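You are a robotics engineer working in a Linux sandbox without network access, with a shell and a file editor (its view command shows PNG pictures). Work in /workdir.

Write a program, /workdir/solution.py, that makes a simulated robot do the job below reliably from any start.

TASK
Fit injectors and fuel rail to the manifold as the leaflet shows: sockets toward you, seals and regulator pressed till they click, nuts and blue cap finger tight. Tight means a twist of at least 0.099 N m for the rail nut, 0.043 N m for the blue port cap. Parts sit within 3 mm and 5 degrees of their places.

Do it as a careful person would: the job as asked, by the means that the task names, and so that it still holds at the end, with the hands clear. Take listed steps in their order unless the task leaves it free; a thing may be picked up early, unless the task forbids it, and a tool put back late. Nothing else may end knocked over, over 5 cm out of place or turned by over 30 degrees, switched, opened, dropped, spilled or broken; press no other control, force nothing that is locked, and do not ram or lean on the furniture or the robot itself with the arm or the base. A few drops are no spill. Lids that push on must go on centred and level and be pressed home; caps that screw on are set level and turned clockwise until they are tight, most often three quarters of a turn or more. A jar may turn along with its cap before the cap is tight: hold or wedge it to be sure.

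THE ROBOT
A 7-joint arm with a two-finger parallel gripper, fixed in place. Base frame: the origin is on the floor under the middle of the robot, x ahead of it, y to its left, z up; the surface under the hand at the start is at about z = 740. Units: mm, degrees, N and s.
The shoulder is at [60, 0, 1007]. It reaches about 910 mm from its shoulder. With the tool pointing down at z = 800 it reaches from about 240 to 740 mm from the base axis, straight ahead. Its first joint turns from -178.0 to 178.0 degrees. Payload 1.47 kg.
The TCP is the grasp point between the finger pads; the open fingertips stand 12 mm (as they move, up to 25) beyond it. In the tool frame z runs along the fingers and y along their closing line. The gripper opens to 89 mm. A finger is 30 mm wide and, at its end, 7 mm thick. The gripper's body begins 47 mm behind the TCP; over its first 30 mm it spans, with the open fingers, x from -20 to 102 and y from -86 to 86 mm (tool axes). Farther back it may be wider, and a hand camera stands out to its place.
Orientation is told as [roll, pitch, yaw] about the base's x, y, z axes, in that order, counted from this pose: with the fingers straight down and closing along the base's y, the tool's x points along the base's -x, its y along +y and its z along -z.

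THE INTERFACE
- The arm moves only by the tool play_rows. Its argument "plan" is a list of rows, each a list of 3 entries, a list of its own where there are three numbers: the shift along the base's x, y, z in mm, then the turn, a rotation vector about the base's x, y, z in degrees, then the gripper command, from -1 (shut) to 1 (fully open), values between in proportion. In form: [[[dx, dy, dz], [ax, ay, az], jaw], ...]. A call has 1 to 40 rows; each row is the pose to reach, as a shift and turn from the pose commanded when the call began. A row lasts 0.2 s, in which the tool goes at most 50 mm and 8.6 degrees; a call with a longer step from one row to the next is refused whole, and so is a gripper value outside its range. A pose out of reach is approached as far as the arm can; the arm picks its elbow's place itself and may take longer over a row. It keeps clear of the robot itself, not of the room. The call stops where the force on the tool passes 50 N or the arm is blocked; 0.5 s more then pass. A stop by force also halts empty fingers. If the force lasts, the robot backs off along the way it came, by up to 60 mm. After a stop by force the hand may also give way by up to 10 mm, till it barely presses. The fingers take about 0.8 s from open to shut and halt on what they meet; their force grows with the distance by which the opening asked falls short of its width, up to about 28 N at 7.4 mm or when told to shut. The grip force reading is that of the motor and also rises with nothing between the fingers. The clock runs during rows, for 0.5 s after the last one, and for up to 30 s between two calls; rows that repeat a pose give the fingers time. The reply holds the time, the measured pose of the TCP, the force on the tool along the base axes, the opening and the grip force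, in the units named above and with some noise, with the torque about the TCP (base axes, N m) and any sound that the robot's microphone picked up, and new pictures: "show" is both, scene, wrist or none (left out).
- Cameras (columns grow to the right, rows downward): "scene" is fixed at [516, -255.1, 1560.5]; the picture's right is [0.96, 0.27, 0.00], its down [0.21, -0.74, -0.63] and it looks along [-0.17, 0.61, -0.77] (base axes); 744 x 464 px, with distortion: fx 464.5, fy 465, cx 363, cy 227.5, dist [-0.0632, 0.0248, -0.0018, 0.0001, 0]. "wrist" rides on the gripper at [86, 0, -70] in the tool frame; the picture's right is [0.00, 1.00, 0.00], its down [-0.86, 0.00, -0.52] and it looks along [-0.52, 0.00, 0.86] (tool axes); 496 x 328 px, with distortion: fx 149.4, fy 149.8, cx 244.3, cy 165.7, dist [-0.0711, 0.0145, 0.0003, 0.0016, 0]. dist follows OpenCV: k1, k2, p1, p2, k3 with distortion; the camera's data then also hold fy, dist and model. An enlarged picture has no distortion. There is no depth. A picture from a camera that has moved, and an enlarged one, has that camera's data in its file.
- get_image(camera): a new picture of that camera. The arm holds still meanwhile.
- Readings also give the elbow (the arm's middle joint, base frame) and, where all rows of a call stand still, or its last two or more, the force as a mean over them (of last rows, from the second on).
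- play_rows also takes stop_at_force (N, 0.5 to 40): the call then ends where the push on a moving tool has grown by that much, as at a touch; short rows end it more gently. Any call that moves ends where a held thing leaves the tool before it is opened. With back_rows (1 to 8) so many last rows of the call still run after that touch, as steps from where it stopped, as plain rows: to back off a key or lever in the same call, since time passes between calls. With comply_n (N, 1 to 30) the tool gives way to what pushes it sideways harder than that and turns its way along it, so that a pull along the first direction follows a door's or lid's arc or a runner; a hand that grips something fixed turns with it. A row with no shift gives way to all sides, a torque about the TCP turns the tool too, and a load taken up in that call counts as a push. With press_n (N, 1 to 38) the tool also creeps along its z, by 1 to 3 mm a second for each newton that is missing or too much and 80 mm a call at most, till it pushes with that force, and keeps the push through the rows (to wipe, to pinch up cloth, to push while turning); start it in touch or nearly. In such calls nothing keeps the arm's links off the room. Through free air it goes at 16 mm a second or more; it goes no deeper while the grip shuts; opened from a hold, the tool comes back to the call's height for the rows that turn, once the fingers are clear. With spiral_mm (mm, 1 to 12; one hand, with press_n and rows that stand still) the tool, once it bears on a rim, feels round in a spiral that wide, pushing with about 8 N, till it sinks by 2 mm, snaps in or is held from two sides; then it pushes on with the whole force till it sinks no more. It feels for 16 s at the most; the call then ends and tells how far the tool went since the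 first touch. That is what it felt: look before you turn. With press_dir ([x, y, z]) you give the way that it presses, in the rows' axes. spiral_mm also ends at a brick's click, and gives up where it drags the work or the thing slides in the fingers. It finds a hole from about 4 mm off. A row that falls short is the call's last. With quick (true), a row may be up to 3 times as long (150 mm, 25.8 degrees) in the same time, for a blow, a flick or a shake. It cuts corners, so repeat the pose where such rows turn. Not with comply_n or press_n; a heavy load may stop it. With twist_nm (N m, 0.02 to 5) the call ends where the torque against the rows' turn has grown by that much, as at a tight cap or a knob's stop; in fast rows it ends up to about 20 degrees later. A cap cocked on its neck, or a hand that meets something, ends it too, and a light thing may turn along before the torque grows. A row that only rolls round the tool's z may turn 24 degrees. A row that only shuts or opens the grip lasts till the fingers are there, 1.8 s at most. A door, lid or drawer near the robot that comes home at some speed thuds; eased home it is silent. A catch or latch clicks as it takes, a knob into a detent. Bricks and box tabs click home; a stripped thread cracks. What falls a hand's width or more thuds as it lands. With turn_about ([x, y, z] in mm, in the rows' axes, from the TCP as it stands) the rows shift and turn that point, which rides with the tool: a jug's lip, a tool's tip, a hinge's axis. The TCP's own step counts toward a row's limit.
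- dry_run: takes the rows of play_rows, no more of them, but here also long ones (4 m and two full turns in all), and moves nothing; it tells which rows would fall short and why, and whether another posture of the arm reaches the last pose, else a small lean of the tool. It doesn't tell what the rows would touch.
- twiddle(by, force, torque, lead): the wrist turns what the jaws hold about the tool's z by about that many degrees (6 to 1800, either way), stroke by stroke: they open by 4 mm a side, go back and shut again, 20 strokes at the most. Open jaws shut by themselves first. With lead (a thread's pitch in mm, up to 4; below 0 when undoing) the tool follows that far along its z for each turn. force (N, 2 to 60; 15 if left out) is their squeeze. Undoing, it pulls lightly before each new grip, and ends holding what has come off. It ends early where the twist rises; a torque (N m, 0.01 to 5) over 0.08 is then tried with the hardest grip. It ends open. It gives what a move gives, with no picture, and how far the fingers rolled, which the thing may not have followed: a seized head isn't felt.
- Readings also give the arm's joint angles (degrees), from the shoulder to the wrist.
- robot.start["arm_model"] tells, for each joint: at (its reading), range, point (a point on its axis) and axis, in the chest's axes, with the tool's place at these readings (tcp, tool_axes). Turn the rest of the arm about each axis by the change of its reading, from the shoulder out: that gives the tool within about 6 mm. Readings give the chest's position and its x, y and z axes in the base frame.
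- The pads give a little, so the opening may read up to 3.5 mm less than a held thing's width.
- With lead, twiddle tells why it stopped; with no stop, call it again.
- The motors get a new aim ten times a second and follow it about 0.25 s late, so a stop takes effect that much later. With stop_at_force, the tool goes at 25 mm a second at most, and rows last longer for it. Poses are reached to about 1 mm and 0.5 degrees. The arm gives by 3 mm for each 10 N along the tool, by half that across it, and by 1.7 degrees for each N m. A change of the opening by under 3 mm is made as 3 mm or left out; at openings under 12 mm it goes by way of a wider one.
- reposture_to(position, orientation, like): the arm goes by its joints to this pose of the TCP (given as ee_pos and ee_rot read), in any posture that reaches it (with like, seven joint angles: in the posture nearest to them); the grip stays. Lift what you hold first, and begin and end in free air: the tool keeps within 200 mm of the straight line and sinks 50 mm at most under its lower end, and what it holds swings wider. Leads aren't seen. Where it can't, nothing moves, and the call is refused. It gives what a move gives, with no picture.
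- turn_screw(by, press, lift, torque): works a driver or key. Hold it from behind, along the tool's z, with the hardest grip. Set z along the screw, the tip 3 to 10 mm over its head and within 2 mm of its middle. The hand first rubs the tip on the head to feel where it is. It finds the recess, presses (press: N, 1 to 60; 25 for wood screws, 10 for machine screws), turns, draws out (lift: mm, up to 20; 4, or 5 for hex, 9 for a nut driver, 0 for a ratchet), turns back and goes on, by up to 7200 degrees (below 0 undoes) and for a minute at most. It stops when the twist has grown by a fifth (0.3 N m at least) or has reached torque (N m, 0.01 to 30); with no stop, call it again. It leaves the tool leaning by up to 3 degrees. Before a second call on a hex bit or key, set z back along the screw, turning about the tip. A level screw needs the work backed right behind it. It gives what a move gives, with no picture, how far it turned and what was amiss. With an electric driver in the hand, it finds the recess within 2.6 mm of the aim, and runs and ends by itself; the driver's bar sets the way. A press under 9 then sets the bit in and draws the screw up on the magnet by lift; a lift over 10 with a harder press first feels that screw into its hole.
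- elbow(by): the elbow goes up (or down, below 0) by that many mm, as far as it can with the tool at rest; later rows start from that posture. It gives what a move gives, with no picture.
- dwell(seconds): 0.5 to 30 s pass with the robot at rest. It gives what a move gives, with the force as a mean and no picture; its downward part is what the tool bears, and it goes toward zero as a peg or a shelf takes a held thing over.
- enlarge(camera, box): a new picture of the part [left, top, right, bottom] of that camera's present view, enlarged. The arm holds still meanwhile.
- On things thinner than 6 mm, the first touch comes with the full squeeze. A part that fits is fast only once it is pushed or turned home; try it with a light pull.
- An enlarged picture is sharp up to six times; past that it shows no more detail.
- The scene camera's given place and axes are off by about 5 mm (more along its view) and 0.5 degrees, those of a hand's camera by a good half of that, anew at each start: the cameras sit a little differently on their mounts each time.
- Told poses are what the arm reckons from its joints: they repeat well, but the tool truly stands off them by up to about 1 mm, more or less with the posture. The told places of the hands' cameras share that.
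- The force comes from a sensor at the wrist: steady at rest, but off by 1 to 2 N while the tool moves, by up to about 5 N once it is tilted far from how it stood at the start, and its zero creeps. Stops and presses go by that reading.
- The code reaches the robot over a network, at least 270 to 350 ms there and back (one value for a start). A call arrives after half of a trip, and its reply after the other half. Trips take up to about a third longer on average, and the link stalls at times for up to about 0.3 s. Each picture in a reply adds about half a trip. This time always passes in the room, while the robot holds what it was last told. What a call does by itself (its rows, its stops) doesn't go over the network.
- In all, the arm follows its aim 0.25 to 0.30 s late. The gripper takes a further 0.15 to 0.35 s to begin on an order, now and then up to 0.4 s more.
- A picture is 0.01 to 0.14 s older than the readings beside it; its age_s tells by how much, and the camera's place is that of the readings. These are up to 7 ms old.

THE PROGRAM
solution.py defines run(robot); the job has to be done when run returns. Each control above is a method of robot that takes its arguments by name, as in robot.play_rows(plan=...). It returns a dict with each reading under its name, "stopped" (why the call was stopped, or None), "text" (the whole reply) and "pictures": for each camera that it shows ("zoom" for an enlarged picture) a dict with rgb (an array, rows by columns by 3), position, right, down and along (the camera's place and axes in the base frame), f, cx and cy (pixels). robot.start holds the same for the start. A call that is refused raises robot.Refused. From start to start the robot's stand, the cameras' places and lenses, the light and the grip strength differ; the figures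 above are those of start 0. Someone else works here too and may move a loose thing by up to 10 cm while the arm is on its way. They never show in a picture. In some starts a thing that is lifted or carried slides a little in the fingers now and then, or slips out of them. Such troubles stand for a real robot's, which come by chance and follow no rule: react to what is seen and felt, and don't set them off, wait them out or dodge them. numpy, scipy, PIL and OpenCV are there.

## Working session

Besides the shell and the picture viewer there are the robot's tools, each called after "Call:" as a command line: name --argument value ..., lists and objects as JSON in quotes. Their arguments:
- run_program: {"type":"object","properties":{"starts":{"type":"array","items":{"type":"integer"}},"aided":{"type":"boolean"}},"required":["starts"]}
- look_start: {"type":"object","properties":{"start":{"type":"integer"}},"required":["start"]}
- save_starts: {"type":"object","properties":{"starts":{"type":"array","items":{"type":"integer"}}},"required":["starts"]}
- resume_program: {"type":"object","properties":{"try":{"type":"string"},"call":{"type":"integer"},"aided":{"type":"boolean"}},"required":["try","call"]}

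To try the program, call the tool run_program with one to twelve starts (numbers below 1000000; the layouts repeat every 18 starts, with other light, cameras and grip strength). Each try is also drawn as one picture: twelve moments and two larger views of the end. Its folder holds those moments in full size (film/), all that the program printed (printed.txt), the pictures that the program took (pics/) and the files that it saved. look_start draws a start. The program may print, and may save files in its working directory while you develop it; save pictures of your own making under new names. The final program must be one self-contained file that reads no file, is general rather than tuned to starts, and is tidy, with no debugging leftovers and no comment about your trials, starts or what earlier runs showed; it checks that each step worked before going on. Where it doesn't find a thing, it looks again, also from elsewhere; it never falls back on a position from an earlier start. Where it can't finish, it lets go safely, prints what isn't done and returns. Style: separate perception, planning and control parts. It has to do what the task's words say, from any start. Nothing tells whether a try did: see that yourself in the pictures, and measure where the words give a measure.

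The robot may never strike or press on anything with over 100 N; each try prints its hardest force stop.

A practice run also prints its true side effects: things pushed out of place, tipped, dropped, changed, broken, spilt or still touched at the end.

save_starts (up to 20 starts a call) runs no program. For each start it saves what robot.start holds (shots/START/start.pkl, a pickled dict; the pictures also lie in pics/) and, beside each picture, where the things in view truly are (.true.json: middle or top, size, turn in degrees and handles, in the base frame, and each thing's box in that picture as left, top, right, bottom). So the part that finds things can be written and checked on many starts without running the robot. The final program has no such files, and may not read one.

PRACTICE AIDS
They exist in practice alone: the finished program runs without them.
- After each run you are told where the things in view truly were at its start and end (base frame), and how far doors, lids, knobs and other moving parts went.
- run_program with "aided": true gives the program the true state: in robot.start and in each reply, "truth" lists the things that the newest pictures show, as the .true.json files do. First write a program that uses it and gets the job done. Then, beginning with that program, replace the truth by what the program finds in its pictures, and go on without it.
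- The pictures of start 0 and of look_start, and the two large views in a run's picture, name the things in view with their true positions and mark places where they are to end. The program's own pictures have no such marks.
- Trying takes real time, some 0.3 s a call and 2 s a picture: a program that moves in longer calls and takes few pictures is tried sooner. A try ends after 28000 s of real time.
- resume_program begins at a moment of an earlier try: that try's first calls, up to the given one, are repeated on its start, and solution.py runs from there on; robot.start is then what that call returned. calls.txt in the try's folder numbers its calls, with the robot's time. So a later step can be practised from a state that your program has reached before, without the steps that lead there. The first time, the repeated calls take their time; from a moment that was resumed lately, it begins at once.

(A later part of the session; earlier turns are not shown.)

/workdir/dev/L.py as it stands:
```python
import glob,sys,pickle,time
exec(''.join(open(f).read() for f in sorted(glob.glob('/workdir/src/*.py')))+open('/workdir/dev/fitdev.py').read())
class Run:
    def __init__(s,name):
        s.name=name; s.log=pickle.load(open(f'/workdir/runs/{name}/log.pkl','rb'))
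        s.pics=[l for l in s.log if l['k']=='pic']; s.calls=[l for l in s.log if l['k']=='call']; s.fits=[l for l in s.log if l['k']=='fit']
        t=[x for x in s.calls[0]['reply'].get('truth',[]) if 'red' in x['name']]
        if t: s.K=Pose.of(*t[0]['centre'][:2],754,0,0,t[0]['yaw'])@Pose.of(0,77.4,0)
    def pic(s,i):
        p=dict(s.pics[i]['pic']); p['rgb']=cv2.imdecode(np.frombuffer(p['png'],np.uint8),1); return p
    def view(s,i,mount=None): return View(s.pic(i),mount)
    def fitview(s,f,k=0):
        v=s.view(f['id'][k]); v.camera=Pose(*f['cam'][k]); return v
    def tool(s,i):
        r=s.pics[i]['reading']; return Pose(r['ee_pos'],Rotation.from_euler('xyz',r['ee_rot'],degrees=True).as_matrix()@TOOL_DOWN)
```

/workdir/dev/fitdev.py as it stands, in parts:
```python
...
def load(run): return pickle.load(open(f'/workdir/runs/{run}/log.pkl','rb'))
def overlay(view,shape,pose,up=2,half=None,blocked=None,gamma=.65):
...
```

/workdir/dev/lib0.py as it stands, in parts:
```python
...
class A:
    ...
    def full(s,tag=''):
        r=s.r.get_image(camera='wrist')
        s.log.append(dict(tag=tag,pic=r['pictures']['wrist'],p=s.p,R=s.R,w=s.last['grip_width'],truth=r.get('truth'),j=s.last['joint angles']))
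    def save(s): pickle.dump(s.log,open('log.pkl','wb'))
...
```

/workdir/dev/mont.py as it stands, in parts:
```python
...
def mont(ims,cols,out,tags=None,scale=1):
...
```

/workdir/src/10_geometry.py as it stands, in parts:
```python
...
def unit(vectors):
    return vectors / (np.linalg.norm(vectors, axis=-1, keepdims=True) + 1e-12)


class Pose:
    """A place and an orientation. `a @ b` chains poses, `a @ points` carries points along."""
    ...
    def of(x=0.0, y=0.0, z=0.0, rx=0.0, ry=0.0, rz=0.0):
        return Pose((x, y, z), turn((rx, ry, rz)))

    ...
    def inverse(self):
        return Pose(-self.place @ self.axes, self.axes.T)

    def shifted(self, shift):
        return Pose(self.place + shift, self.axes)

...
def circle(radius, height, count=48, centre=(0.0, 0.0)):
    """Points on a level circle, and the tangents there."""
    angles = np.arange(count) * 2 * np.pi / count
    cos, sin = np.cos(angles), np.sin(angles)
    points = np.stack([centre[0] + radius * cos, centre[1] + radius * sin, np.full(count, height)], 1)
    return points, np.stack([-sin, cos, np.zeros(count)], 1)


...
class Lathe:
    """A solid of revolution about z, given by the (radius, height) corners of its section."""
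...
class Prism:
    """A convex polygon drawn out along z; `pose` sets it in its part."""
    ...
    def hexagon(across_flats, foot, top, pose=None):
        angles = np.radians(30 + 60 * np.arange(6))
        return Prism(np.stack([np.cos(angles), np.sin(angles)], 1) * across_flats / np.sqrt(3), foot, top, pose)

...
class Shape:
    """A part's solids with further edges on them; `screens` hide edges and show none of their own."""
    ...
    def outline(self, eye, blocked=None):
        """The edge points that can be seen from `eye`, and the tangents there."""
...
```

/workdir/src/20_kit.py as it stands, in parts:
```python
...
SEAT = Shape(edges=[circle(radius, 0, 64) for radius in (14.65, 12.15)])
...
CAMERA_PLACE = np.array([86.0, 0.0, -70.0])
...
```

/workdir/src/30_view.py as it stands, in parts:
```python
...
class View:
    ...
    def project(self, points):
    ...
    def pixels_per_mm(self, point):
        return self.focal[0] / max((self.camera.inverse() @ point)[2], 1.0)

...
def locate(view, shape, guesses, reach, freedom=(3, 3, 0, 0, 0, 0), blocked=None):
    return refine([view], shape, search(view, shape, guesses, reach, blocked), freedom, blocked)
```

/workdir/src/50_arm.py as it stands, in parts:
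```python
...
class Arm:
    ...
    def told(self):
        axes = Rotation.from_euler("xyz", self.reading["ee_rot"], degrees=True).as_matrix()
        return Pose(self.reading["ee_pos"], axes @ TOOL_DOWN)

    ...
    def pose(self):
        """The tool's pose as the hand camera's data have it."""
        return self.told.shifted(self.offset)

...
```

```bash
cd /workdir
cat > an.py <<'E'
exec(open('dev/L.py').read())
def calib(views,pix,first,ee=None):
    def mis(x,raw=False):
        g=[]
        for i,(v,p) in enumerate(zip(views,pix)):
            v.camera=(v.told if ee is None else ee[i])@Pose.of(*x[:6]); P=first+x[6:]; g.append((v.project(P)-p)/v.pixels_per_mm(P))
        return np.array(g) if raw else np.concatenate([np.ravel(g)/.15,x[:6]/[2,2,2,.3,.3,.3]])
    f=least_squares(mis,np.zeros(9),loss='soft_l1',f_scale=2); return f.x,mis(f.x,True)
for n in (2,5,7,10):
    r=Run(f'013_start{n}'); seat=r.K@Pose.of(126,0,62)
    ids=[i for i,p in enumerate(r.pics) if p['stack'][:1]==['calib']]+[2]+[i for i,p in enumerate(r.pics) if p['stack'][:1]==['survey']][:4:3]
    V=[r.view(i) for i in ids]; S=[locate(v,SEAT,[seat],(8,8,0),(3,3,5,0,0,0)) for v in V]
    pix=[v.project(s.pose.place) for v,s in zip(V,S)]
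    print(n,np.array([s.support for s in S]))
    x,res=calib(V,pix,seat.place); print('  told',x,np.linalg.norm(res,axis=1)); np.save(f'dev/m_{n}.npy',x)
    C=Pose(CAMERA_PLACE,np.array([[0,1,0],[-.8562,0,-.5167],[-.5167,0,.8562]]).T)
    x,res=calib(V,pix,seat.place,[r.tool(i)@C for i in ids]); print('  ee  ',x,np.linalg.norm(res,axis=1))
    if n==2: print(np.array([v.told.place-r.tool(i)@CAMERA_PLACE for v,i in zip(V,ids)]).T)
E
python3 an.py
```

```text
2 [0.99 0.96 0.96 0.75 0.83 0.7  0.88 0.91 0.87 1.   0.82 0.92 0.86 0.91 0.78 0.84]
  told [ 0.36 -0.51  3.99 -0.02  0.    0.5   1.99  0.2  -0.73] [0.36 0.21 0.47 0.16 0.35 0.28 0.14 0.35 0.32 0.35 0.22 0.15 0.08 0.07 0.4  0.32]
  ee   [ 0.33 -0.14  4.7   0.13  0.01  0.51  0.78 -0.28 -0.36] [0.29 0.31 0.44 0.33 0.09 0.11 0.22 0.32 0.24 0.33 0.14 0.25 0.06 0.18 0.39 0.42]
[[ 0.88  0.96  0.61  0.65  0.66  0.74  1.07  0.84  0.83  0.98  0.9   1.06  0.72  1.04  1.01  0.94]
 [ 1.08  0.54  0.76  0.67  0.98  0.86  0.38  0.64  0.27  0.3   0.45  0.79  0.78  0.95  0.95  0.51]
 [-0.6  -0.4  -0.35 -0.3  -0.5  -0.45 -0.9  -0.56 -0.09 -0.42 -0.33 -0.35 -0.45 -0.65 -0.85 -0.55]]
5 [0.97 0.91 0.93 0.38 0.79 0.61 0.81 0.9  0.78 0.99 0.82 0.88 0.77 0.84 0.73 0.78]
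  told [-2.9   1.9  -6.15  0.24 -0.09 -0.02  0.18  1.53 -0.76] [0.02 0.15 0.08 0.77 0.36 0.07 0.31 0.28 0.03 0.12 0.11 0.06 0.37 0.17 0.53 0.27]
  ee   [-2.78  1.41 -5.37  0.24 -0.1  -0.02  0.81  0.73 -0.98] [0.11 0.04 0.21 0.38 0.29 0.21 0.18 0.33 0.28 0.13 0.4  0.45 0.11 0.12 0.3  0.15]
7 [1.   0.95 0.96 0.76 0.84 0.71 0.88 0.85 0.84 1.   0.88 0.94 0.91 0.8  0.77 0.8 ]
  told [ 1.73 -2.27 -0.13  0.15 -0.15 -0.18  1.27  1.2  -1.27] [0.26 0.2  0.3  0.18 0.34 0.1  0.03 0.33 0.09 0.11 0.09 0.12 0.21 0.17 0.41 0.48]
  ee   [ 1.73 -2.85 -0.26  0.06 -0.16 -0.15  0.73  1.01 -1.24] [0.13 0.27 0.2  0.34 0.19 0.03 0.13 0.16 0.15 0.16 0.35 0.07 0.08 0.35 0.22 0.12]
10 [0.99 0.96 0.97 0.74 0.83 0.7  0.81 0.88 0.84 1.   0.79 0.9  0.89 0.9  0.86 0.87]
  told [-0.75  1.49  5.28 -0.24  0.41 -0.39  0.11  0.84 -0.74] [0.21 0.21 0.14 0.17 0.28 0.09 0.06 0.34 0.17 0.3  0.07 0.32 0.23 0.18 0.6  0.2 ]
  ee   [-0.77  2.02  5.68 -0.08  0.37 -0.27  0.64  0.73 -0.13] [0.24 0.15 0.18 0.23 0.13 0.05 0.04 0.24 0.39 0.16 0.68 0.08 0.16 0.09 0.65 0.58]
```

```bash
cd /workdir && cat > an.py <<'E'
exec(open('dev/L.py').read())
RS={n:Run(f'013_start{n}') for n in (2,5,7,10)}
def ear(x,bw=13.2,by=9,r=11,z0=27,z1=33):
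    arc=[(x+r*np.cos(a),26+r*np.sin(a)) for a in np.radians(np.arange(0,181,36))]
    return Prism([(x-bw,by),(x+bw,by)]+arc,z0,z1)
INJ=Shape(Lathe((0,16),(10,16),(10,29.5),(10.5,29.501),(10.5,46.8),(8,50),(6,50.001),(6,60.5),(7.2,61.5),(7.2,63),(6,64),(6,68),(0,68)))
SEAL=Shape(Lathe((7.1,0),(10,0),(11,1),(11,11),(10.1,12),(8.6,12),(7.1,10.5),plain=(0,)))
SPACER=Shape(Lathe((4.4,0),(9,0),(9,29.4),(8.5,30),(5.6,30),(4.4,28.7)))
STUD=Shape(Lathe((0,-15),(4,-15),(4,-2.6),(2.6,0),(0,0),plain=(-15,)))
PORT=Shape(Lathe((0,-10),(4,-10),(4,-2.6),(2.6,0),(0,0),plain=(-10,)),Prism.hexagon(12.3,-14,-10))
SOCK=Shape(Lathe((0,-10),(12.75,-10),(12.75,-.5),(12.3,0),(7.5,0),(6.1,-1.3),(6.1,-8),(0,-8),plain=(-8,)))
EAR=Shape(ear(0),edges=[circle(4.5,33,40,(0,26))])
NUT=Shape(Prism.hexagon(13,2,10.3),Prism.hexagon(11.8,10.2,11),Lathe((0,0),(7.7,0),(7.7,1),(0,1)),edges=[circle(4.1,11,32)])
CAP=Shape(Lathe((0,0),(7.8,0),(7.8,15),(0,15)))
REG=Shape(Lathe((0,11),(17,11),(17,20.5),(18.9,21),(18.9,23.1),(17,23.7),(17,35),(13,39),(2.5,39.001),(2.5,49),(0,49)))
jobs=[(0,0,2,INJ,(-264,-49,2),'inj'),(0,1,2,SEAL,(-207,-49,0),'seal'),(6,0,3,PORT,(-136,-90.5,46),'port'),(6,1,3,STUD,(-84,26,154),'stud-'),(6,2,3,EAR,(-84,-90.5,0),'ear-'),(15,0,3,SOCK,(136,-90.5,42),'sock'),(15,1,3,STUD,(84,26,154),'stud+'),(15,2,3,EAR,(84,-90.5,0),'ear+'),(24,0,4,NUT,(206,0,0),'nut'),(24,1,4,SPACER,(205,50,0),'spacer'),(24,2,4,CAP,(258,-15,0),'cap'),(24,3,4,REG,(262,75,2),'reg')]
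ims=[]
for b,k,st,sh,p,name in jobs:
    out=name.ljust(7)
    for n,r in RS.items():
        x=np.load(f'dev/m_{n}.npy'); M=Pose.of(*x[:6]); K=r.K.shifted(x[6:])
        ids=[i for i,p_ in enumerate(r.pics) if p_['stack'][:1]==['multi']]
        V=[r.view(ids[b+k+st*j],M) for j in range(3)]
        S=[locate(v,sh,[K@Pose.of(*p)],(3,3,0)) for v in V]
        good=[(v,s) for v,s in zip(V,S) if s.support>.45]
        A=np.zeros((3,3)); B=np.zeros(3); h=np.array([0,0,np.mean(sh.outline(np.array([0,0,300.]))[0][:,2])])
        for v,s in good:
            d=unit(s.pose.place+h-v.camera.place); Pm=np.eye(3)-np.outer(d,d); A+=Pm; B+=Pm@v.camera.place
        P=np.linalg.solve(A,B)-h if len(good)>1 else np.full(3,np.nan)
        out+=f' {K.inverse()@P}{len(good)}'
        if n==2: ims+=[overlay(v,sh,s.pose,1,110) for v,s in zip(V,S)]
    print(out)
mont(ims,9,'v/m.png')
E
python3 an.py
```

```text
inj     [-264.1   -48.44    2.17]3 [-264.    -49.16    2.76]3 [-264.1   -49.42    2.44]3 [-264.05  -49.38    1.88]3
seal    [-207.01  -48.52    0.83]3 [-207.03  -49.27    0.71]3 [-207.12  -49.55    0.63]3 [-206.83  -49.52    0.19]3
port    [-136.08  -89.85   46.67]3 [-136.08  -90.48   46.79]3 [-136.23  -90.56   46.38]3 [-136.24  -90.72   45.96]3
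stud-   [-84.08  26.79 153.53]3 [-83.58  26.35 153.64]3 [-84.25  26.41 153.46]3 [-83.49  26.6  153.33]3
ear-    [-84.09 -90.07   0.05]3 [-84.   -90.63  -0.27]3 [-84.13 -90.55  -0.37]3 [-83.9  -90.87  -0.74]3
sock    [135.81 -91.2   41.5 ]3 [135.7  -91.11  42.22]3 [135.93 -91.14  41.56]3 [135.81 -91.22  41.64]3
stud+   [ 83.85  26.28 152.94]3 [ 84.21  25.94 153.87]3 [ 83.95  26.19 153.15]3 [ 84.07  26.38 153.2 ]3
ear+    [ 83.92 -90.84  -0.55]3 [ 83.82 -90.79   0.28]3 [ 84.01 -90.89  -0.74]3 [ 83.76 -90.97  -0.64]3
nut     [207.1   -0.37   0.36]3 [207.03  -0.38   0.66]3 [207.05  -0.36  -0.31]3 [207.02  -0.2   -0.15]3
spacer  [205.19  49.58   0.44]3 [205.14  49.65   0.86]3 [205.11  49.75  -0.05]3 [205.09  49.98   0.24]3
cap     [257.97 -15.61   0.7 ]3 [257.97 -15.56   0.79]3 [258.04 -15.36   0.19]3 [258.04 -15.4    0.18]3
reg     [262.24  74.33   1.49]3 [262.3   74.43   1.56]3 [262.17  74.68   0.95]3 [262.41  74.81   1.08]3
```

View /workdir/v/m.png

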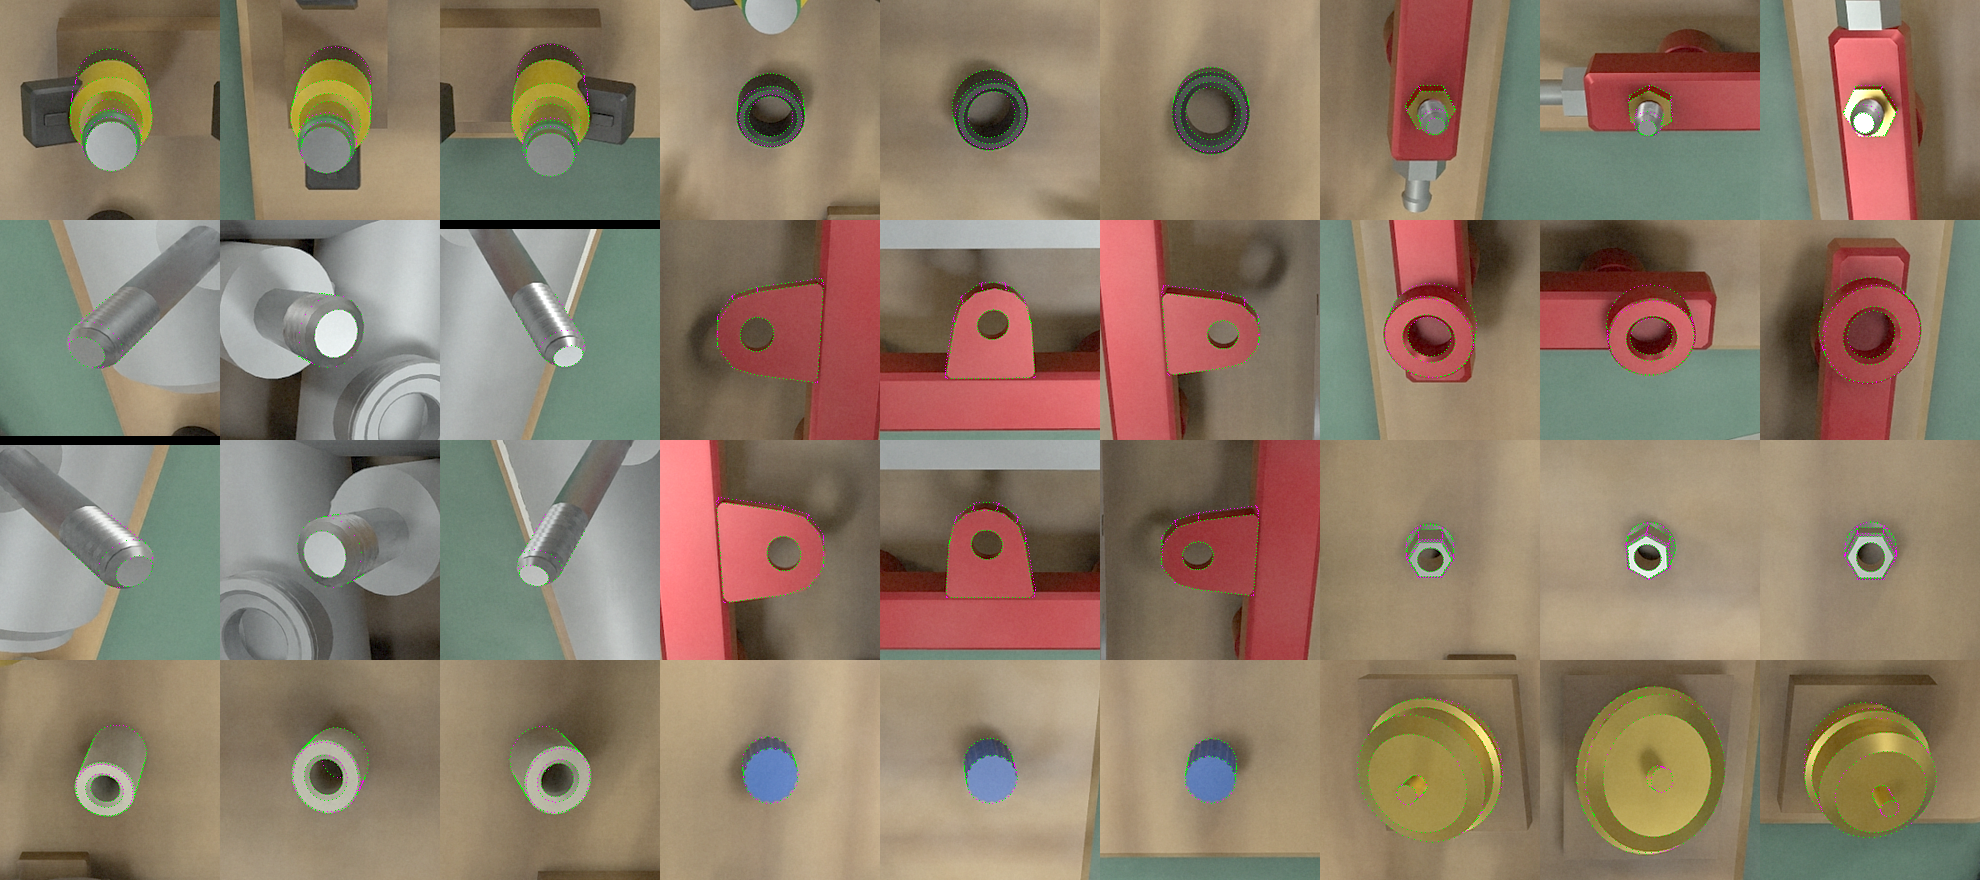

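```bash
cd /workdir; ls; ls src dev; wc -l src/*.py dev/*.py; cat src/10_geometry.py src/20_kit.py
```

```text
an.py
dev
pics
runs
shots
solution.py
src
start0
v
dev:
L.py
dims.py
e1.py
e2.py
e3.py
e4.py
e5.py
e6.py
e7.py
e8.py
e9.py
fitdev.py
hook.py
lib0.py
m0.npy
m1.npy
m_10.npy
m_2.npy
m_5.npy
m_7.npy
mont.py
pr.sh
tools.py
x1.py

src:
10_geometry.py
20_kit.py
30_view.py
35_find.py
50_arm.py
  186 src/10_geometry.py
   28 src/20_kit.py
  177 src/30_view.py
   70 src/35_find.py
  127 src/50_arm.py
   15 dev/L.py
   21 dev/dims.py
   13 dev/e1.py
   41 dev/e2.py
   23 dev/e3.py
   27 dev/e4.py
   16 dev/e5.py
   27 dev/e6.py
   14 dev/e7.py
   12 dev/e8.py
   19 dev/e9.py
   42 dev/fitdev.py
   73 dev/hook.py
   71 dev/lib0.py
   16 dev/mont.py
   87 dev/tools.py
   38 dev/x1.py
 1143 total
"""Fits seals, injectors, spacers, fuel rail, nuts, regulator and port cap to the manifold.

The file has five parts: geometry, the kit's drawings, perception, planning and control.
Lengths are in mm, angles in degrees, forces in N and torques in N m.
"""
import itertools
from dataclasses import dataclass, field
from typing import Callable

import cv2
import numpy as np
from scipy.optimize import least_squares
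from scipy.spatial.transform import Rotation


# ======================================================================================
# Geometry
# ======================================================================================

UP = np.array([0.0, 0.0, 1.0])


def turn(rotation_vector):
    return Rotation.from_rotvec(np.asarray(rotation_vector, float), degrees=True).as_matrix()


def turn_between(start, end):
    """The rotation vector that takes one orientation to another."""
    return Rotation.from_matrix(end @ start.T).as_rotvec(degrees=True)


def wrapped(angle, period=360.0):
    return (angle + period / 2) % period - period / 2


def unit(vectors):
    return vectors / (np.linalg.norm(vectors, axis=-1, keepdims=True) + 1e-12)


class Pose:
    """A place and an orientation. `a @ b` chains poses, `a @ points` carries points along."""

    def __init__(self, place=(0, 0, 0), axes=None):
        self.place = np.array(place, float)
        self.axes = np.eye(3) if axes is None else np.array(axes, float)

    @staticmethod
    def of(x=0.0, y=0.0, z=0.0, rx=0.0, ry=0.0, rz=0.0):
        return Pose((x, y, z), turn((rx, ry, rz)))

    def __matmul__(self, other):
        if isinstance(other, Pose):
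            return Pose(self @ other.place, self.axes @ other.axes)
        return np.asarray(other, float) @ self.axes.T + self.place

    def inverse(self):
        return Pose(-self.place @ self.axes, self.axes.T)

    def shifted(self, shift):
        return Pose(self.place + shift, self.axes)

    def raised(self, height):
        return self.shifted(height * UP)

    def at_height(self, height):
        return self.raised(height - self.place[2])

    @property
    def heading(self):
        return float(np.degrees(np.arctan2(self.axes[1, 0], self.axes[0, 0])))

    @property
    def lean(self):
        return float(np.degrees(np.arccos(np.clip(self.axes[2, 2], -1, 1))))


def circle(radius, height, count=48, centre=(0.0, 0.0)):
    """Points on a level circle, and the tangents there."""
    angles = np.arange(count) * 2 * np.pi / count
    cos, sin = np.cos(angles), np.sin(angles)
    points = np.stack([centre[0] + radius * cos, centre[1] + radius * sin, np.full(count, height)], 1)
    return points, np.stack([-sin, cos, np.zeros(count)], 1)


def line(start, end, spacing=1.0):
    """Points on a straight line, and the tangents there."""
    start, end = np.array(start, float), np.array(end, float)
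    count = max(1, int(round(np.linalg.norm(end - start) / spacing)))
    points = start + np.outer((np.arange(count) + 0.5) / count, end - start)
    return points, np.tile(unit(end - start), (count, 1))


def joined(curves):
    points, tangents = zip(*curves)
    return np.concatenate(points), np.concatenate(tangents)


class Lathe:
    """A solid of revolution about z, given by the (radius, height) corners of its section."""

    CELL = 0.1

    def __init__(self, *section, centre=(0.0, 0.0), plain=()):
        """`plain` lists the heights of corners that show as no edge."""
        self.section = np.array(section, float)
        self.centre = np.array([*centre, 0.0])
        self.plain = plain
        self.radius = self.section[:, 0].max()
        self.foot, self.top = self.section[:, 1].min(), self.section[:, 1].max()
        cells = np.round((self.section - [0, self.foot]) / self.CELL).astype(np.int32) + [0, 1]
        filled = np.zeros((cells[:, 1].max() + 2, cells[:, 0].max() + 2), np.uint8)
        cv2.fillPoly(filled, [cells], 1)
        self.filled = cv2.erode(filled, np.ones((3, 3), np.uint8)).astype(bool)

    def contains(self, points):
        points = points - self.centre
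        column = np.round(np.hypot(points[..., 0], points[..., 1]) / self.CELL).astype(int)
        row = np.round((points[..., 2] - self.foot) / self.CELL).astype(int) + 1
        rows, columns = self.filled.shape
        return self.filled[np.clip(row, 0, rows - 1), np.minimum(column, columns - 1)]

    def curves(self, eye):
        """The corners' circles and the flanks' outlines as they appear from `eye`."""
        eye = eye - self.centre
        curves = [circle(r, z, int(np.clip(6 * r, 24, 64)), self.centre)
                  for r, z in self.section if r > 0 and z not in self.plain]
        distance, bearing = np.hypot(eye[0], eye[1]), np.arctan2(eye[1], eye[0])
        for (r0, z0), (r1, z1) in zip(self.section, self.section[1:]):
            if z1 - z0 < 1.5 or r0 == 0:
                continue
            reach = r0 - (r1 - r0) / (z1 - z0) * (z0 - eye[2])
            if abs(reach) < 0.95 * distance:
                for angle in bearing + np.array([-1, 1]) * np.arccos(reach / distance):
                    out = np.array([np.cos(angle), np.sin(angle), 0.0])
                    curves.append(line(self.centre + r0 * out + z0 * UP, self.centre + r1 * out + z1 * UP))
        return curves


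class Prism:
    """A convex polygon drawn out along z; `pose` sets it in its part."""

    def __init__(self, corners, foot, top, pose=None):
        self.corners, self.foot, self.top = np.array(corners, float), foot, top
        self.pose = pose or Pose()
        sides = unit(np.roll(self.corners, -1, 0) - self.corners)
        self.normals = np.stack([sides[:, 1], -sides[:, 0]], 1)
        self.offsets = (self.normals * self.corners).sum(1)

    @staticmethod
    def box(x, y, z, pose=None):
        return Prism([(x[0], y[0]), (x[1], y[0]), (x[1], y[1]), (x[0], y[1])], *z, pose)

    @staticmethod
    def hexagon(across_flats, foot, top, pose=None):
        angles = np.radians(30 + 60 * np.arange(6))
        return Prism(np.stack([np.cos(angles), np.sin(angles)], 1) * across_flats / np.sqrt(3), foot, top, pose)

    def contains(self, points):
        points = self.pose.inverse() @ points
        inside = (points[..., :2] @ self.normals.T < self.offsets - 0.1).all(-1)
        return inside & (points[..., 2] > self.foot + 0.1) & (points[..., 2] < self.top - 0.1)

    def curves(self, eye):
        curves = []
        for a, b in zip(self.corners, np.roll(self.corners, -1, 0)):
            curves += [line((*a, z), (*b, z)) for z in (self.foot, self.top)]
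            curves.append(line((*a, self.foot), (*a, self.top)))
        return [(self.pose @ points, tangents @ self.pose.axes.T) for points, tangents in curves]


class Shape:
    """A part's solids with further edges on them; `screens` hide edges and show none of their own."""

    SIGHT_STEPS = np.concatenate([np.arange(0.4, 6, 0.4), np.arange(6, 70, 1.5)])

    def __init__(self, *solids, edges=(), screens=()):
        self.solids, self.edges, self.screens = list(solids), list(edges), list(screens)

    def outline(self, eye, blocked=None):
        """The edge points that can be seen from `eye`, and the tangents there."""
        points, tangents = joined(self.edges + [c for solid in self.solids for c in solid.curves(eye)])
        sight = points[:, None] + self.SIGHT_STEPS[:, None] * unit(eye - points)[:, None]
        hidden = np.zeros(len(points), bool) if blocked is None else blocked(sight).any(1)
        for solid in self.solids + self.screens:
            hidden |= solid.contains(sight).any(1)
        return points[~hidden], tangents[~hidden]


# ======================================================================================
# Drawings of the kit and the hand
#
# The manifold's frame has its origin on the board, under the middle of the row of seats,
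# with x along that row and y away from the robot. A part's origin is the middle of its foot.
# ======================================================================================

TABLE_HEIGHT = 740.0
BOARD_THICKNESS = 14.0
BOARD_X, BOARD_Y = (-290, 290), (-118, 127)
MANIFOLD_X, MANIFOLD_Y = (-150, 150), (-32, 98)
SEAT_XS, SEAT_TOP = (-126, -42, 42, 126), 62.0
STUD_XS, STUD_Y, STUD_TOP = (-84, 84), 26.0, 154.0

SEAT = Shape(edges=[circle(radius, 0, 64) for radius in (14.65, 12.15)])
SEAT_ROW = Shape(edges=[circle(radius, SEAT_TOP, 32, (x, 0)) for x in SEAT_XS for radius in (14.65, 12.15)])

# Where the hand camera is told to sit in the tool's frame, and the tool's axes when it points down.
CAMERA_PLACE = np.array([86.0, 0.0, -70.0])
TOOL_DOWN = np.diag([-1.0, 1.0, -1.0])
FULL_OPENING = 89.0


def fingertip_reach(opening):
    """How far the fingertips stand beyond the TCP."""
    return float(np.interp(opening, [0, 13, 22, 35, 45, 60, 89], [24, 24.8, 25.2, 24.3, 23.2, 20.9, 11.7]))
```

```bash
cd /workdir; cat src/30_view.py src/35_find.py
```

```text
# ======================================================================================
# Perception
# ======================================================================================

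class View:
    """A picture with its camera. `mount` corrects the camera's told pose."""

    DIRECTIONS = 16

    def __init__(self, picture, mount=None):
        self.rgb = picture.get("rgb")
        axes = np.array([picture["right"], picture["down"], picture["along"]], float).T
        self.told = Pose(picture["position"], Rotation.from_matrix(axes).as_matrix())
        self.camera = self.told @ (mount or Pose())
        self.focal = np.array([picture["f"], picture.get("fy", picture["f"])], float)
        self.centre = np.array([picture["cx"], picture["cy"]], float)
        self.distortion = picture.get("dist")
        self._slopes = self._edge_maps = None

    def project(self, points):
        local = (np.asarray(points, float) - self.camera.place) @ self.camera.axes
        flat = local[..., :2] / np.maximum(local[..., 2:], 1e-3)
        if self.distortion is not None:
            k1, k2, p1, p2, k3 = self.distortion
            x, y = flat[..., 0], flat[..., 1]
            r2 = np.minimum(x * x + y * y, 5.0)
            scale = 1 + r2 * (k1 + r2 * (k2 + r2 * k3))
            flat = np.stack([x * scale + 2 * p1 * x * y + p2 * (r2 + 2 * x * x),
                             y * scale + p1 * (r2 + 2 * y * y) + 2 * p2 * x * y], -1)
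        return flat * self.focal + self.centre

    def shows(self, pixels, margin=2):
        height, width = self.rgb.shape[:2]
        return ((pixels >= margin) & (pixels < np.array([width, height]) - 1 - margin)).all(-1)

    def pixels_per_mm(self, point):
        return self.focal[0] / max((self.camera.inverse() @ point)[2], 1.0)

    @staticmethod
    def sample(image, pixels):
        flat = pixels.reshape(-1, pixels.shape[-2], 2).astype(np.float32)
        values = cv2.remap(image, flat[..., 0], flat[..., 1], cv2.INTER_LINEAR)
        return values.reshape(*pixels.shape[:-1], -1)

    def colours(self, points):
        """The colours at these points; black outside the picture."""
        return self.sample(self.rgb, self.project(points)).astype(float)

    @property
    def slopes(self):
        """The picture's gradients along its columns and rows, in units of its grain."""
        if self._slopes is None:
            smooth = cv2.GaussianBlur(np.sqrt(self.rgb.astype(np.float32) + 6), (0, 0), 0.9)
            slopes = [cv2.Sobel(smooth, cv2.CV_32F, *order, ksize=1) for order in ((1, 0), (0, 1))]
            grain = np.percentile(np.linalg.norm(slopes[0], axis=2), 40) + 0.02
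            self._slopes = [slope / np.float32(grain) for slope in slopes]
        return self._slopes

    def edge_strength(self, pixels, normals):
        """How much more the colour changes across an edge with these normals than along it."""
        du, dv = (self.sample(slope, pixels) for slope in self.slopes)
        across = np.linalg.norm(du * normals[..., :1] + dv * normals[..., 1:], axis=-1)
        along = np.linalg.norm(dv * normals[..., :1] - du * normals[..., 1:], axis=-1)
        return across, along

    @property
    def edge_maps(self):
        """For each of some directions, a map from 0 to 1 of the edges with that normal."""
        if self._edge_maps is None:
            du, dv = self.slopes
            uu, uv, vv = (du * du).sum(2), (du * dv).sum(2), (dv * dv).sum(2)
            maps = []
            for angle in np.arange(self.DIRECTIONS) * np.pi / self.DIRECTIONS:
                cos, sin = np.float32(np.cos(angle)), np.float32(np.sin(angle))
                across = np.maximum(uu * cos * cos + 2 * uv * cos * sin + vv * sin * sin, 0)
                excess = np.maximum(np.sqrt(across) - np.sqrt(np.maximum(uu + vv - across, 0)) - 0.5, 0)
                edges = excess / (excess + 4)
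                edges[[0, -1]] = edges[:, [0, -1]] = 0
                maps.append(edges)
            self._edge_maps = np.array(maps)
        return self._edge_maps


@dataclass
class Sighting:
    """A shape's fitted pose, with the share of its edges that were found there."""
    pose: Pose
    support: float
    view: View


def projected_outline(view, shape, pose, blocked=None):
    """The shape's edge points that the view shows: in the shape's frame, as pixels, and their normals."""
    hides = None if blocked is None else lambda sight: blocked(pose @ sight)
    points, tangents = shape.outline(pose.inverse() @ view.camera.place, hides)
    pixels = view.project(pose @ points)
    along = unit(view.project(pose @ (points + 0.05 * tangents)) - pixels)
    return points, pixels, np.stack([along[:, 1], -along[:, 0]], 1)


def slide_outline(view, shape, pose, shifts, blocked=None):
    """How well the shape's outline lies on the picture's edges at each of these shifts."""
    points, _, normals = projected_outline(view, shape, pose, blocked)
    if len(points) < 10:
        return np.zeros(len(shifts))
    every = max(1, len(points) // 250)
    points, normals = pose @ points[::every], normals[::every]
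    direction = np.round(np.arctan2(normals[:, 1], normals[:, 0]) / np.pi * View.DIRECTIONS)
    direction = direction.astype(int) % View.DIRECTIONS
    maps, scores = view.edge_maps, []
    for batch in np.array_split(shifts, len(shifts) // 2000 + 1):
        pixels = np.round(view.project(points + batch[:, None])).astype(int)
        columns = np.clip(pixels[..., 0], 0, maps.shape[2] - 1)
        rows = np.clip(pixels[..., 1], 0, maps.shape[1] - 1)
        scores.append(maps[direction, rows, columns].mean(1))
    return np.concatenate(scores)


def search(view, shape, guesses, reach, blocked=None):
    """The best pose among the guesses, each slid by up to `reach` along its own axes."""
    best, best_score = guesses[0], -1.0
    for guess in guesses:
        step = 1.2 / view.pixels_per_mm(guess.place)
        steps = [np.linspace(-r, r, 2 * int(np.ceil(r / step)) + 1) for r in reach]
        shifts = np.stack(np.meshgrid(*steps), -1).reshape(-1, 3) @ guess.axes.T
        scores = slide_outline(view, shape, guess, shifts, blocked)
        if scores.max() > best_score:
            best, best_score = guess.shifted(shifts[scores.argmax()]), scores.max()
    return best


def nearest_edges(view, pixels, normals, reach):
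    """Along each normal: the offset of the strongest edge within reach, and whether it is a clear one."""
    offsets = np.arange(-reach, reach + 0.01, 0.25)
    across, along = view.edge_strength(pixels + offsets[:, None, None] * normals, normals)
    peak, index = across.argmax(0), np.arange(len(pixels))
    strength = across[peak, index]
    clear = (peak > 0) & (peak < len(offsets) - 1) & (strength > 2.5) & (strength > 1.6 * along[peak, index])
    weights = np.maximum(across - 0.7 * strength, 0) * (np.abs(offsets[:, None] - offsets[peak]) < 1.6)
    return (weights * offsets[:, None]).sum(0) / (weights.sum(0) + 1e-9), clear


def refine(views, shape, pose, freedom, blocked=None):
    """Fits the pose to the edges in the views. `freedom` tells how far each of x, y, z, rx, ry, rz may go."""
    freedom = np.array(freedom, float)
    free, start, values = freedom > 0, pose, np.zeros(6)

    def posed(free_values):
        values[free] = free_values
        return start @ Pose.of(*values)

    for reach in (3.0, 2.5, 2.0, 2.0):
        matches, shown, close = [], 0, 0
        for view in views:
            points, pixels, normals = projected_outline(view, shape, pose, blocked)
            inside = view.shows(pixels, 4)
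            if inside.sum() < max(10, 0.3 * len(points)):
                return Sighting(pose, 0.0, views[0])
            points, pixels, normals = points[inside], pixels[inside], normals[inside]
            offsets, clear = nearest_edges(view, pixels, normals, reach)
            matches.append((view, points[clear], (pixels + offsets[:, None] * normals)[clear], normals[clear]))
            shown += len(points)
            close += np.sum(clear & (np.abs(offsets) < 1.0))

        def misfit(free_values):
            moved = posed(free_values)
            gaps = [((v.project(moved @ p) - edges) * n).sum(1) for v, p, edges, n in matches]
            return np.concatenate(gaps + [0.5 * free_values / freedom[free]])

        pose = posed(least_squares(misfit, values[free], loss="cauchy", f_scale=0.5, max_nfev=12).x)
    return Sighting(pose, close / shown, views[0])


def locate(view, shape, guesses, reach, freedom=(3, 3, 0, 0, 0, 0), blocked=None):
    return refine([view], shape, search(view, shape, guesses, reach, blocked), freedom, blocked)


# Colours as (log red/green, log green/blue), with how far each of the two may stray.
TINTS = {
    "wood": ((0.24, 0.36), (0.10, 0.13)),
    "grey": ((0.0, 0.03), (0.09, 0.12)),
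}


def tint_match(colours, name):
    """From 0 to 1: how well the colours match the tint, whatever the light."""
    middle, spread = TINTS[name]
    logs = np.log(np.asarray(colours, np.float32) + 8)
    stray = (logs[..., :2] - logs[..., 1:] - np.float32(middle)) / np.float32(spread)
    return np.exp(-0.5 * (stray ** 2).sum(-1))


def level_grid(xs, ys, height):
    return np.stack(np.meshgrid(xs, ys, [height]), -1)[:, :, 0]


def find_kit(view):
    """The manifold's rough pose, as a grey block on a wooden board, and how well that fits."""
    cell, board_top = 6.0, TABLE_HEIGHT + BOARD_THICKNESS
    axis = np.arange(-960, 960, cell)
    maps = []
    for name, height in (("wood", 0), ("grey", 45)):
        colours = view.colours(level_grid(axis, axis, board_top + height))
        maps.append(((tint_match(colours, name) > 0.25) & (colours.max(-1) > 30)).astype(np.float32))

    def within(points, xs, ys, margin=0):
        x, y = points[..., 0], points[..., 1]
        return (x > xs[0] - margin) & (x < xs[1] + margin) & (y > ys[0] - margin) & (y < ys[1] + margin)

    window = np.arange(-60, 61) * cell
    best, best_score = None, -1.0
    for heading in range(0, 360, 2):
        points = Pose.of(rz=-heading) @ level_grid(window, window, 0)
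        board, manifold = within(points, BOARD_X, BOARD_Y), within(points, MANIFOLD_X, MANIFOLD_Y)
        bare, around = board & ~manifold, within(points, BOARD_X, BOARD_Y, 30) & ~board
        kernels = (bare / bare.sum() - around / around.sum(), manifold / manifold.sum() - bare / bare.sum())
        scores = sum(cv2.filter2D(m, -1, k.astype(np.float32)) for m, k in zip(maps, kernels)) / 2
        row, column = np.unravel_index(scores.argmax(), scores.shape)
        if scores[row, column] > best_score:
            best, best_score = Pose.of(axis[column], axis[row], board_top, rz=heading), scores[row, column]
    return best, best_score


def find_seat_row(view, rough):
    guesses = [rough @ Pose.of(z=z, rz=rz) for z in (0, -8, 8) for rz in np.arange(-4, 4.1, 1.0)]
    return locate(view, SEAT_ROW, guesses, (28, 28, 0), (3, 3, 5, 0, 0, 2))


def calibrate_mount(sightings, shape):
    """From sightings of one shape in several tool poses: the camera's true mount and the shape's pose."""
    first, matches = sightings[0].pose, []
    for sighting in sightings:
        points, pixels, normals = projected_outline(sighting.view, shape, sighting.pose)
        offsets, clear = nearest_edges(sighting.view, pixels, normals, 2.0)
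        matches.append((sighting.view, points[clear], (pixels + offsets[:, None] * normals)[clear], normals[clear]))

    def misfit(values):
        pose, gaps = first.shifted(values[6:]), [0.3 * values[:6] / [3, 3, 3, 0.4, 0.4, 0.4]]
        for view, points, edges, normals in matches:
            view.camera = view.told @ Pose.of(*values[:6])
            gaps.append(((view.project(pose @ points) - edges) * normals).sum(1) / view.pixels_per_mm(pose.place))
        return np.concatenate(gaps)

    fit = least_squares(misfit, np.zeros(9), loss="cauchy", f_scale=0.3)
    return Pose.of(*fit.x[:6]), first.shifted(fit.x[6:]), float(np.median(np.abs(fit.fun)))
```

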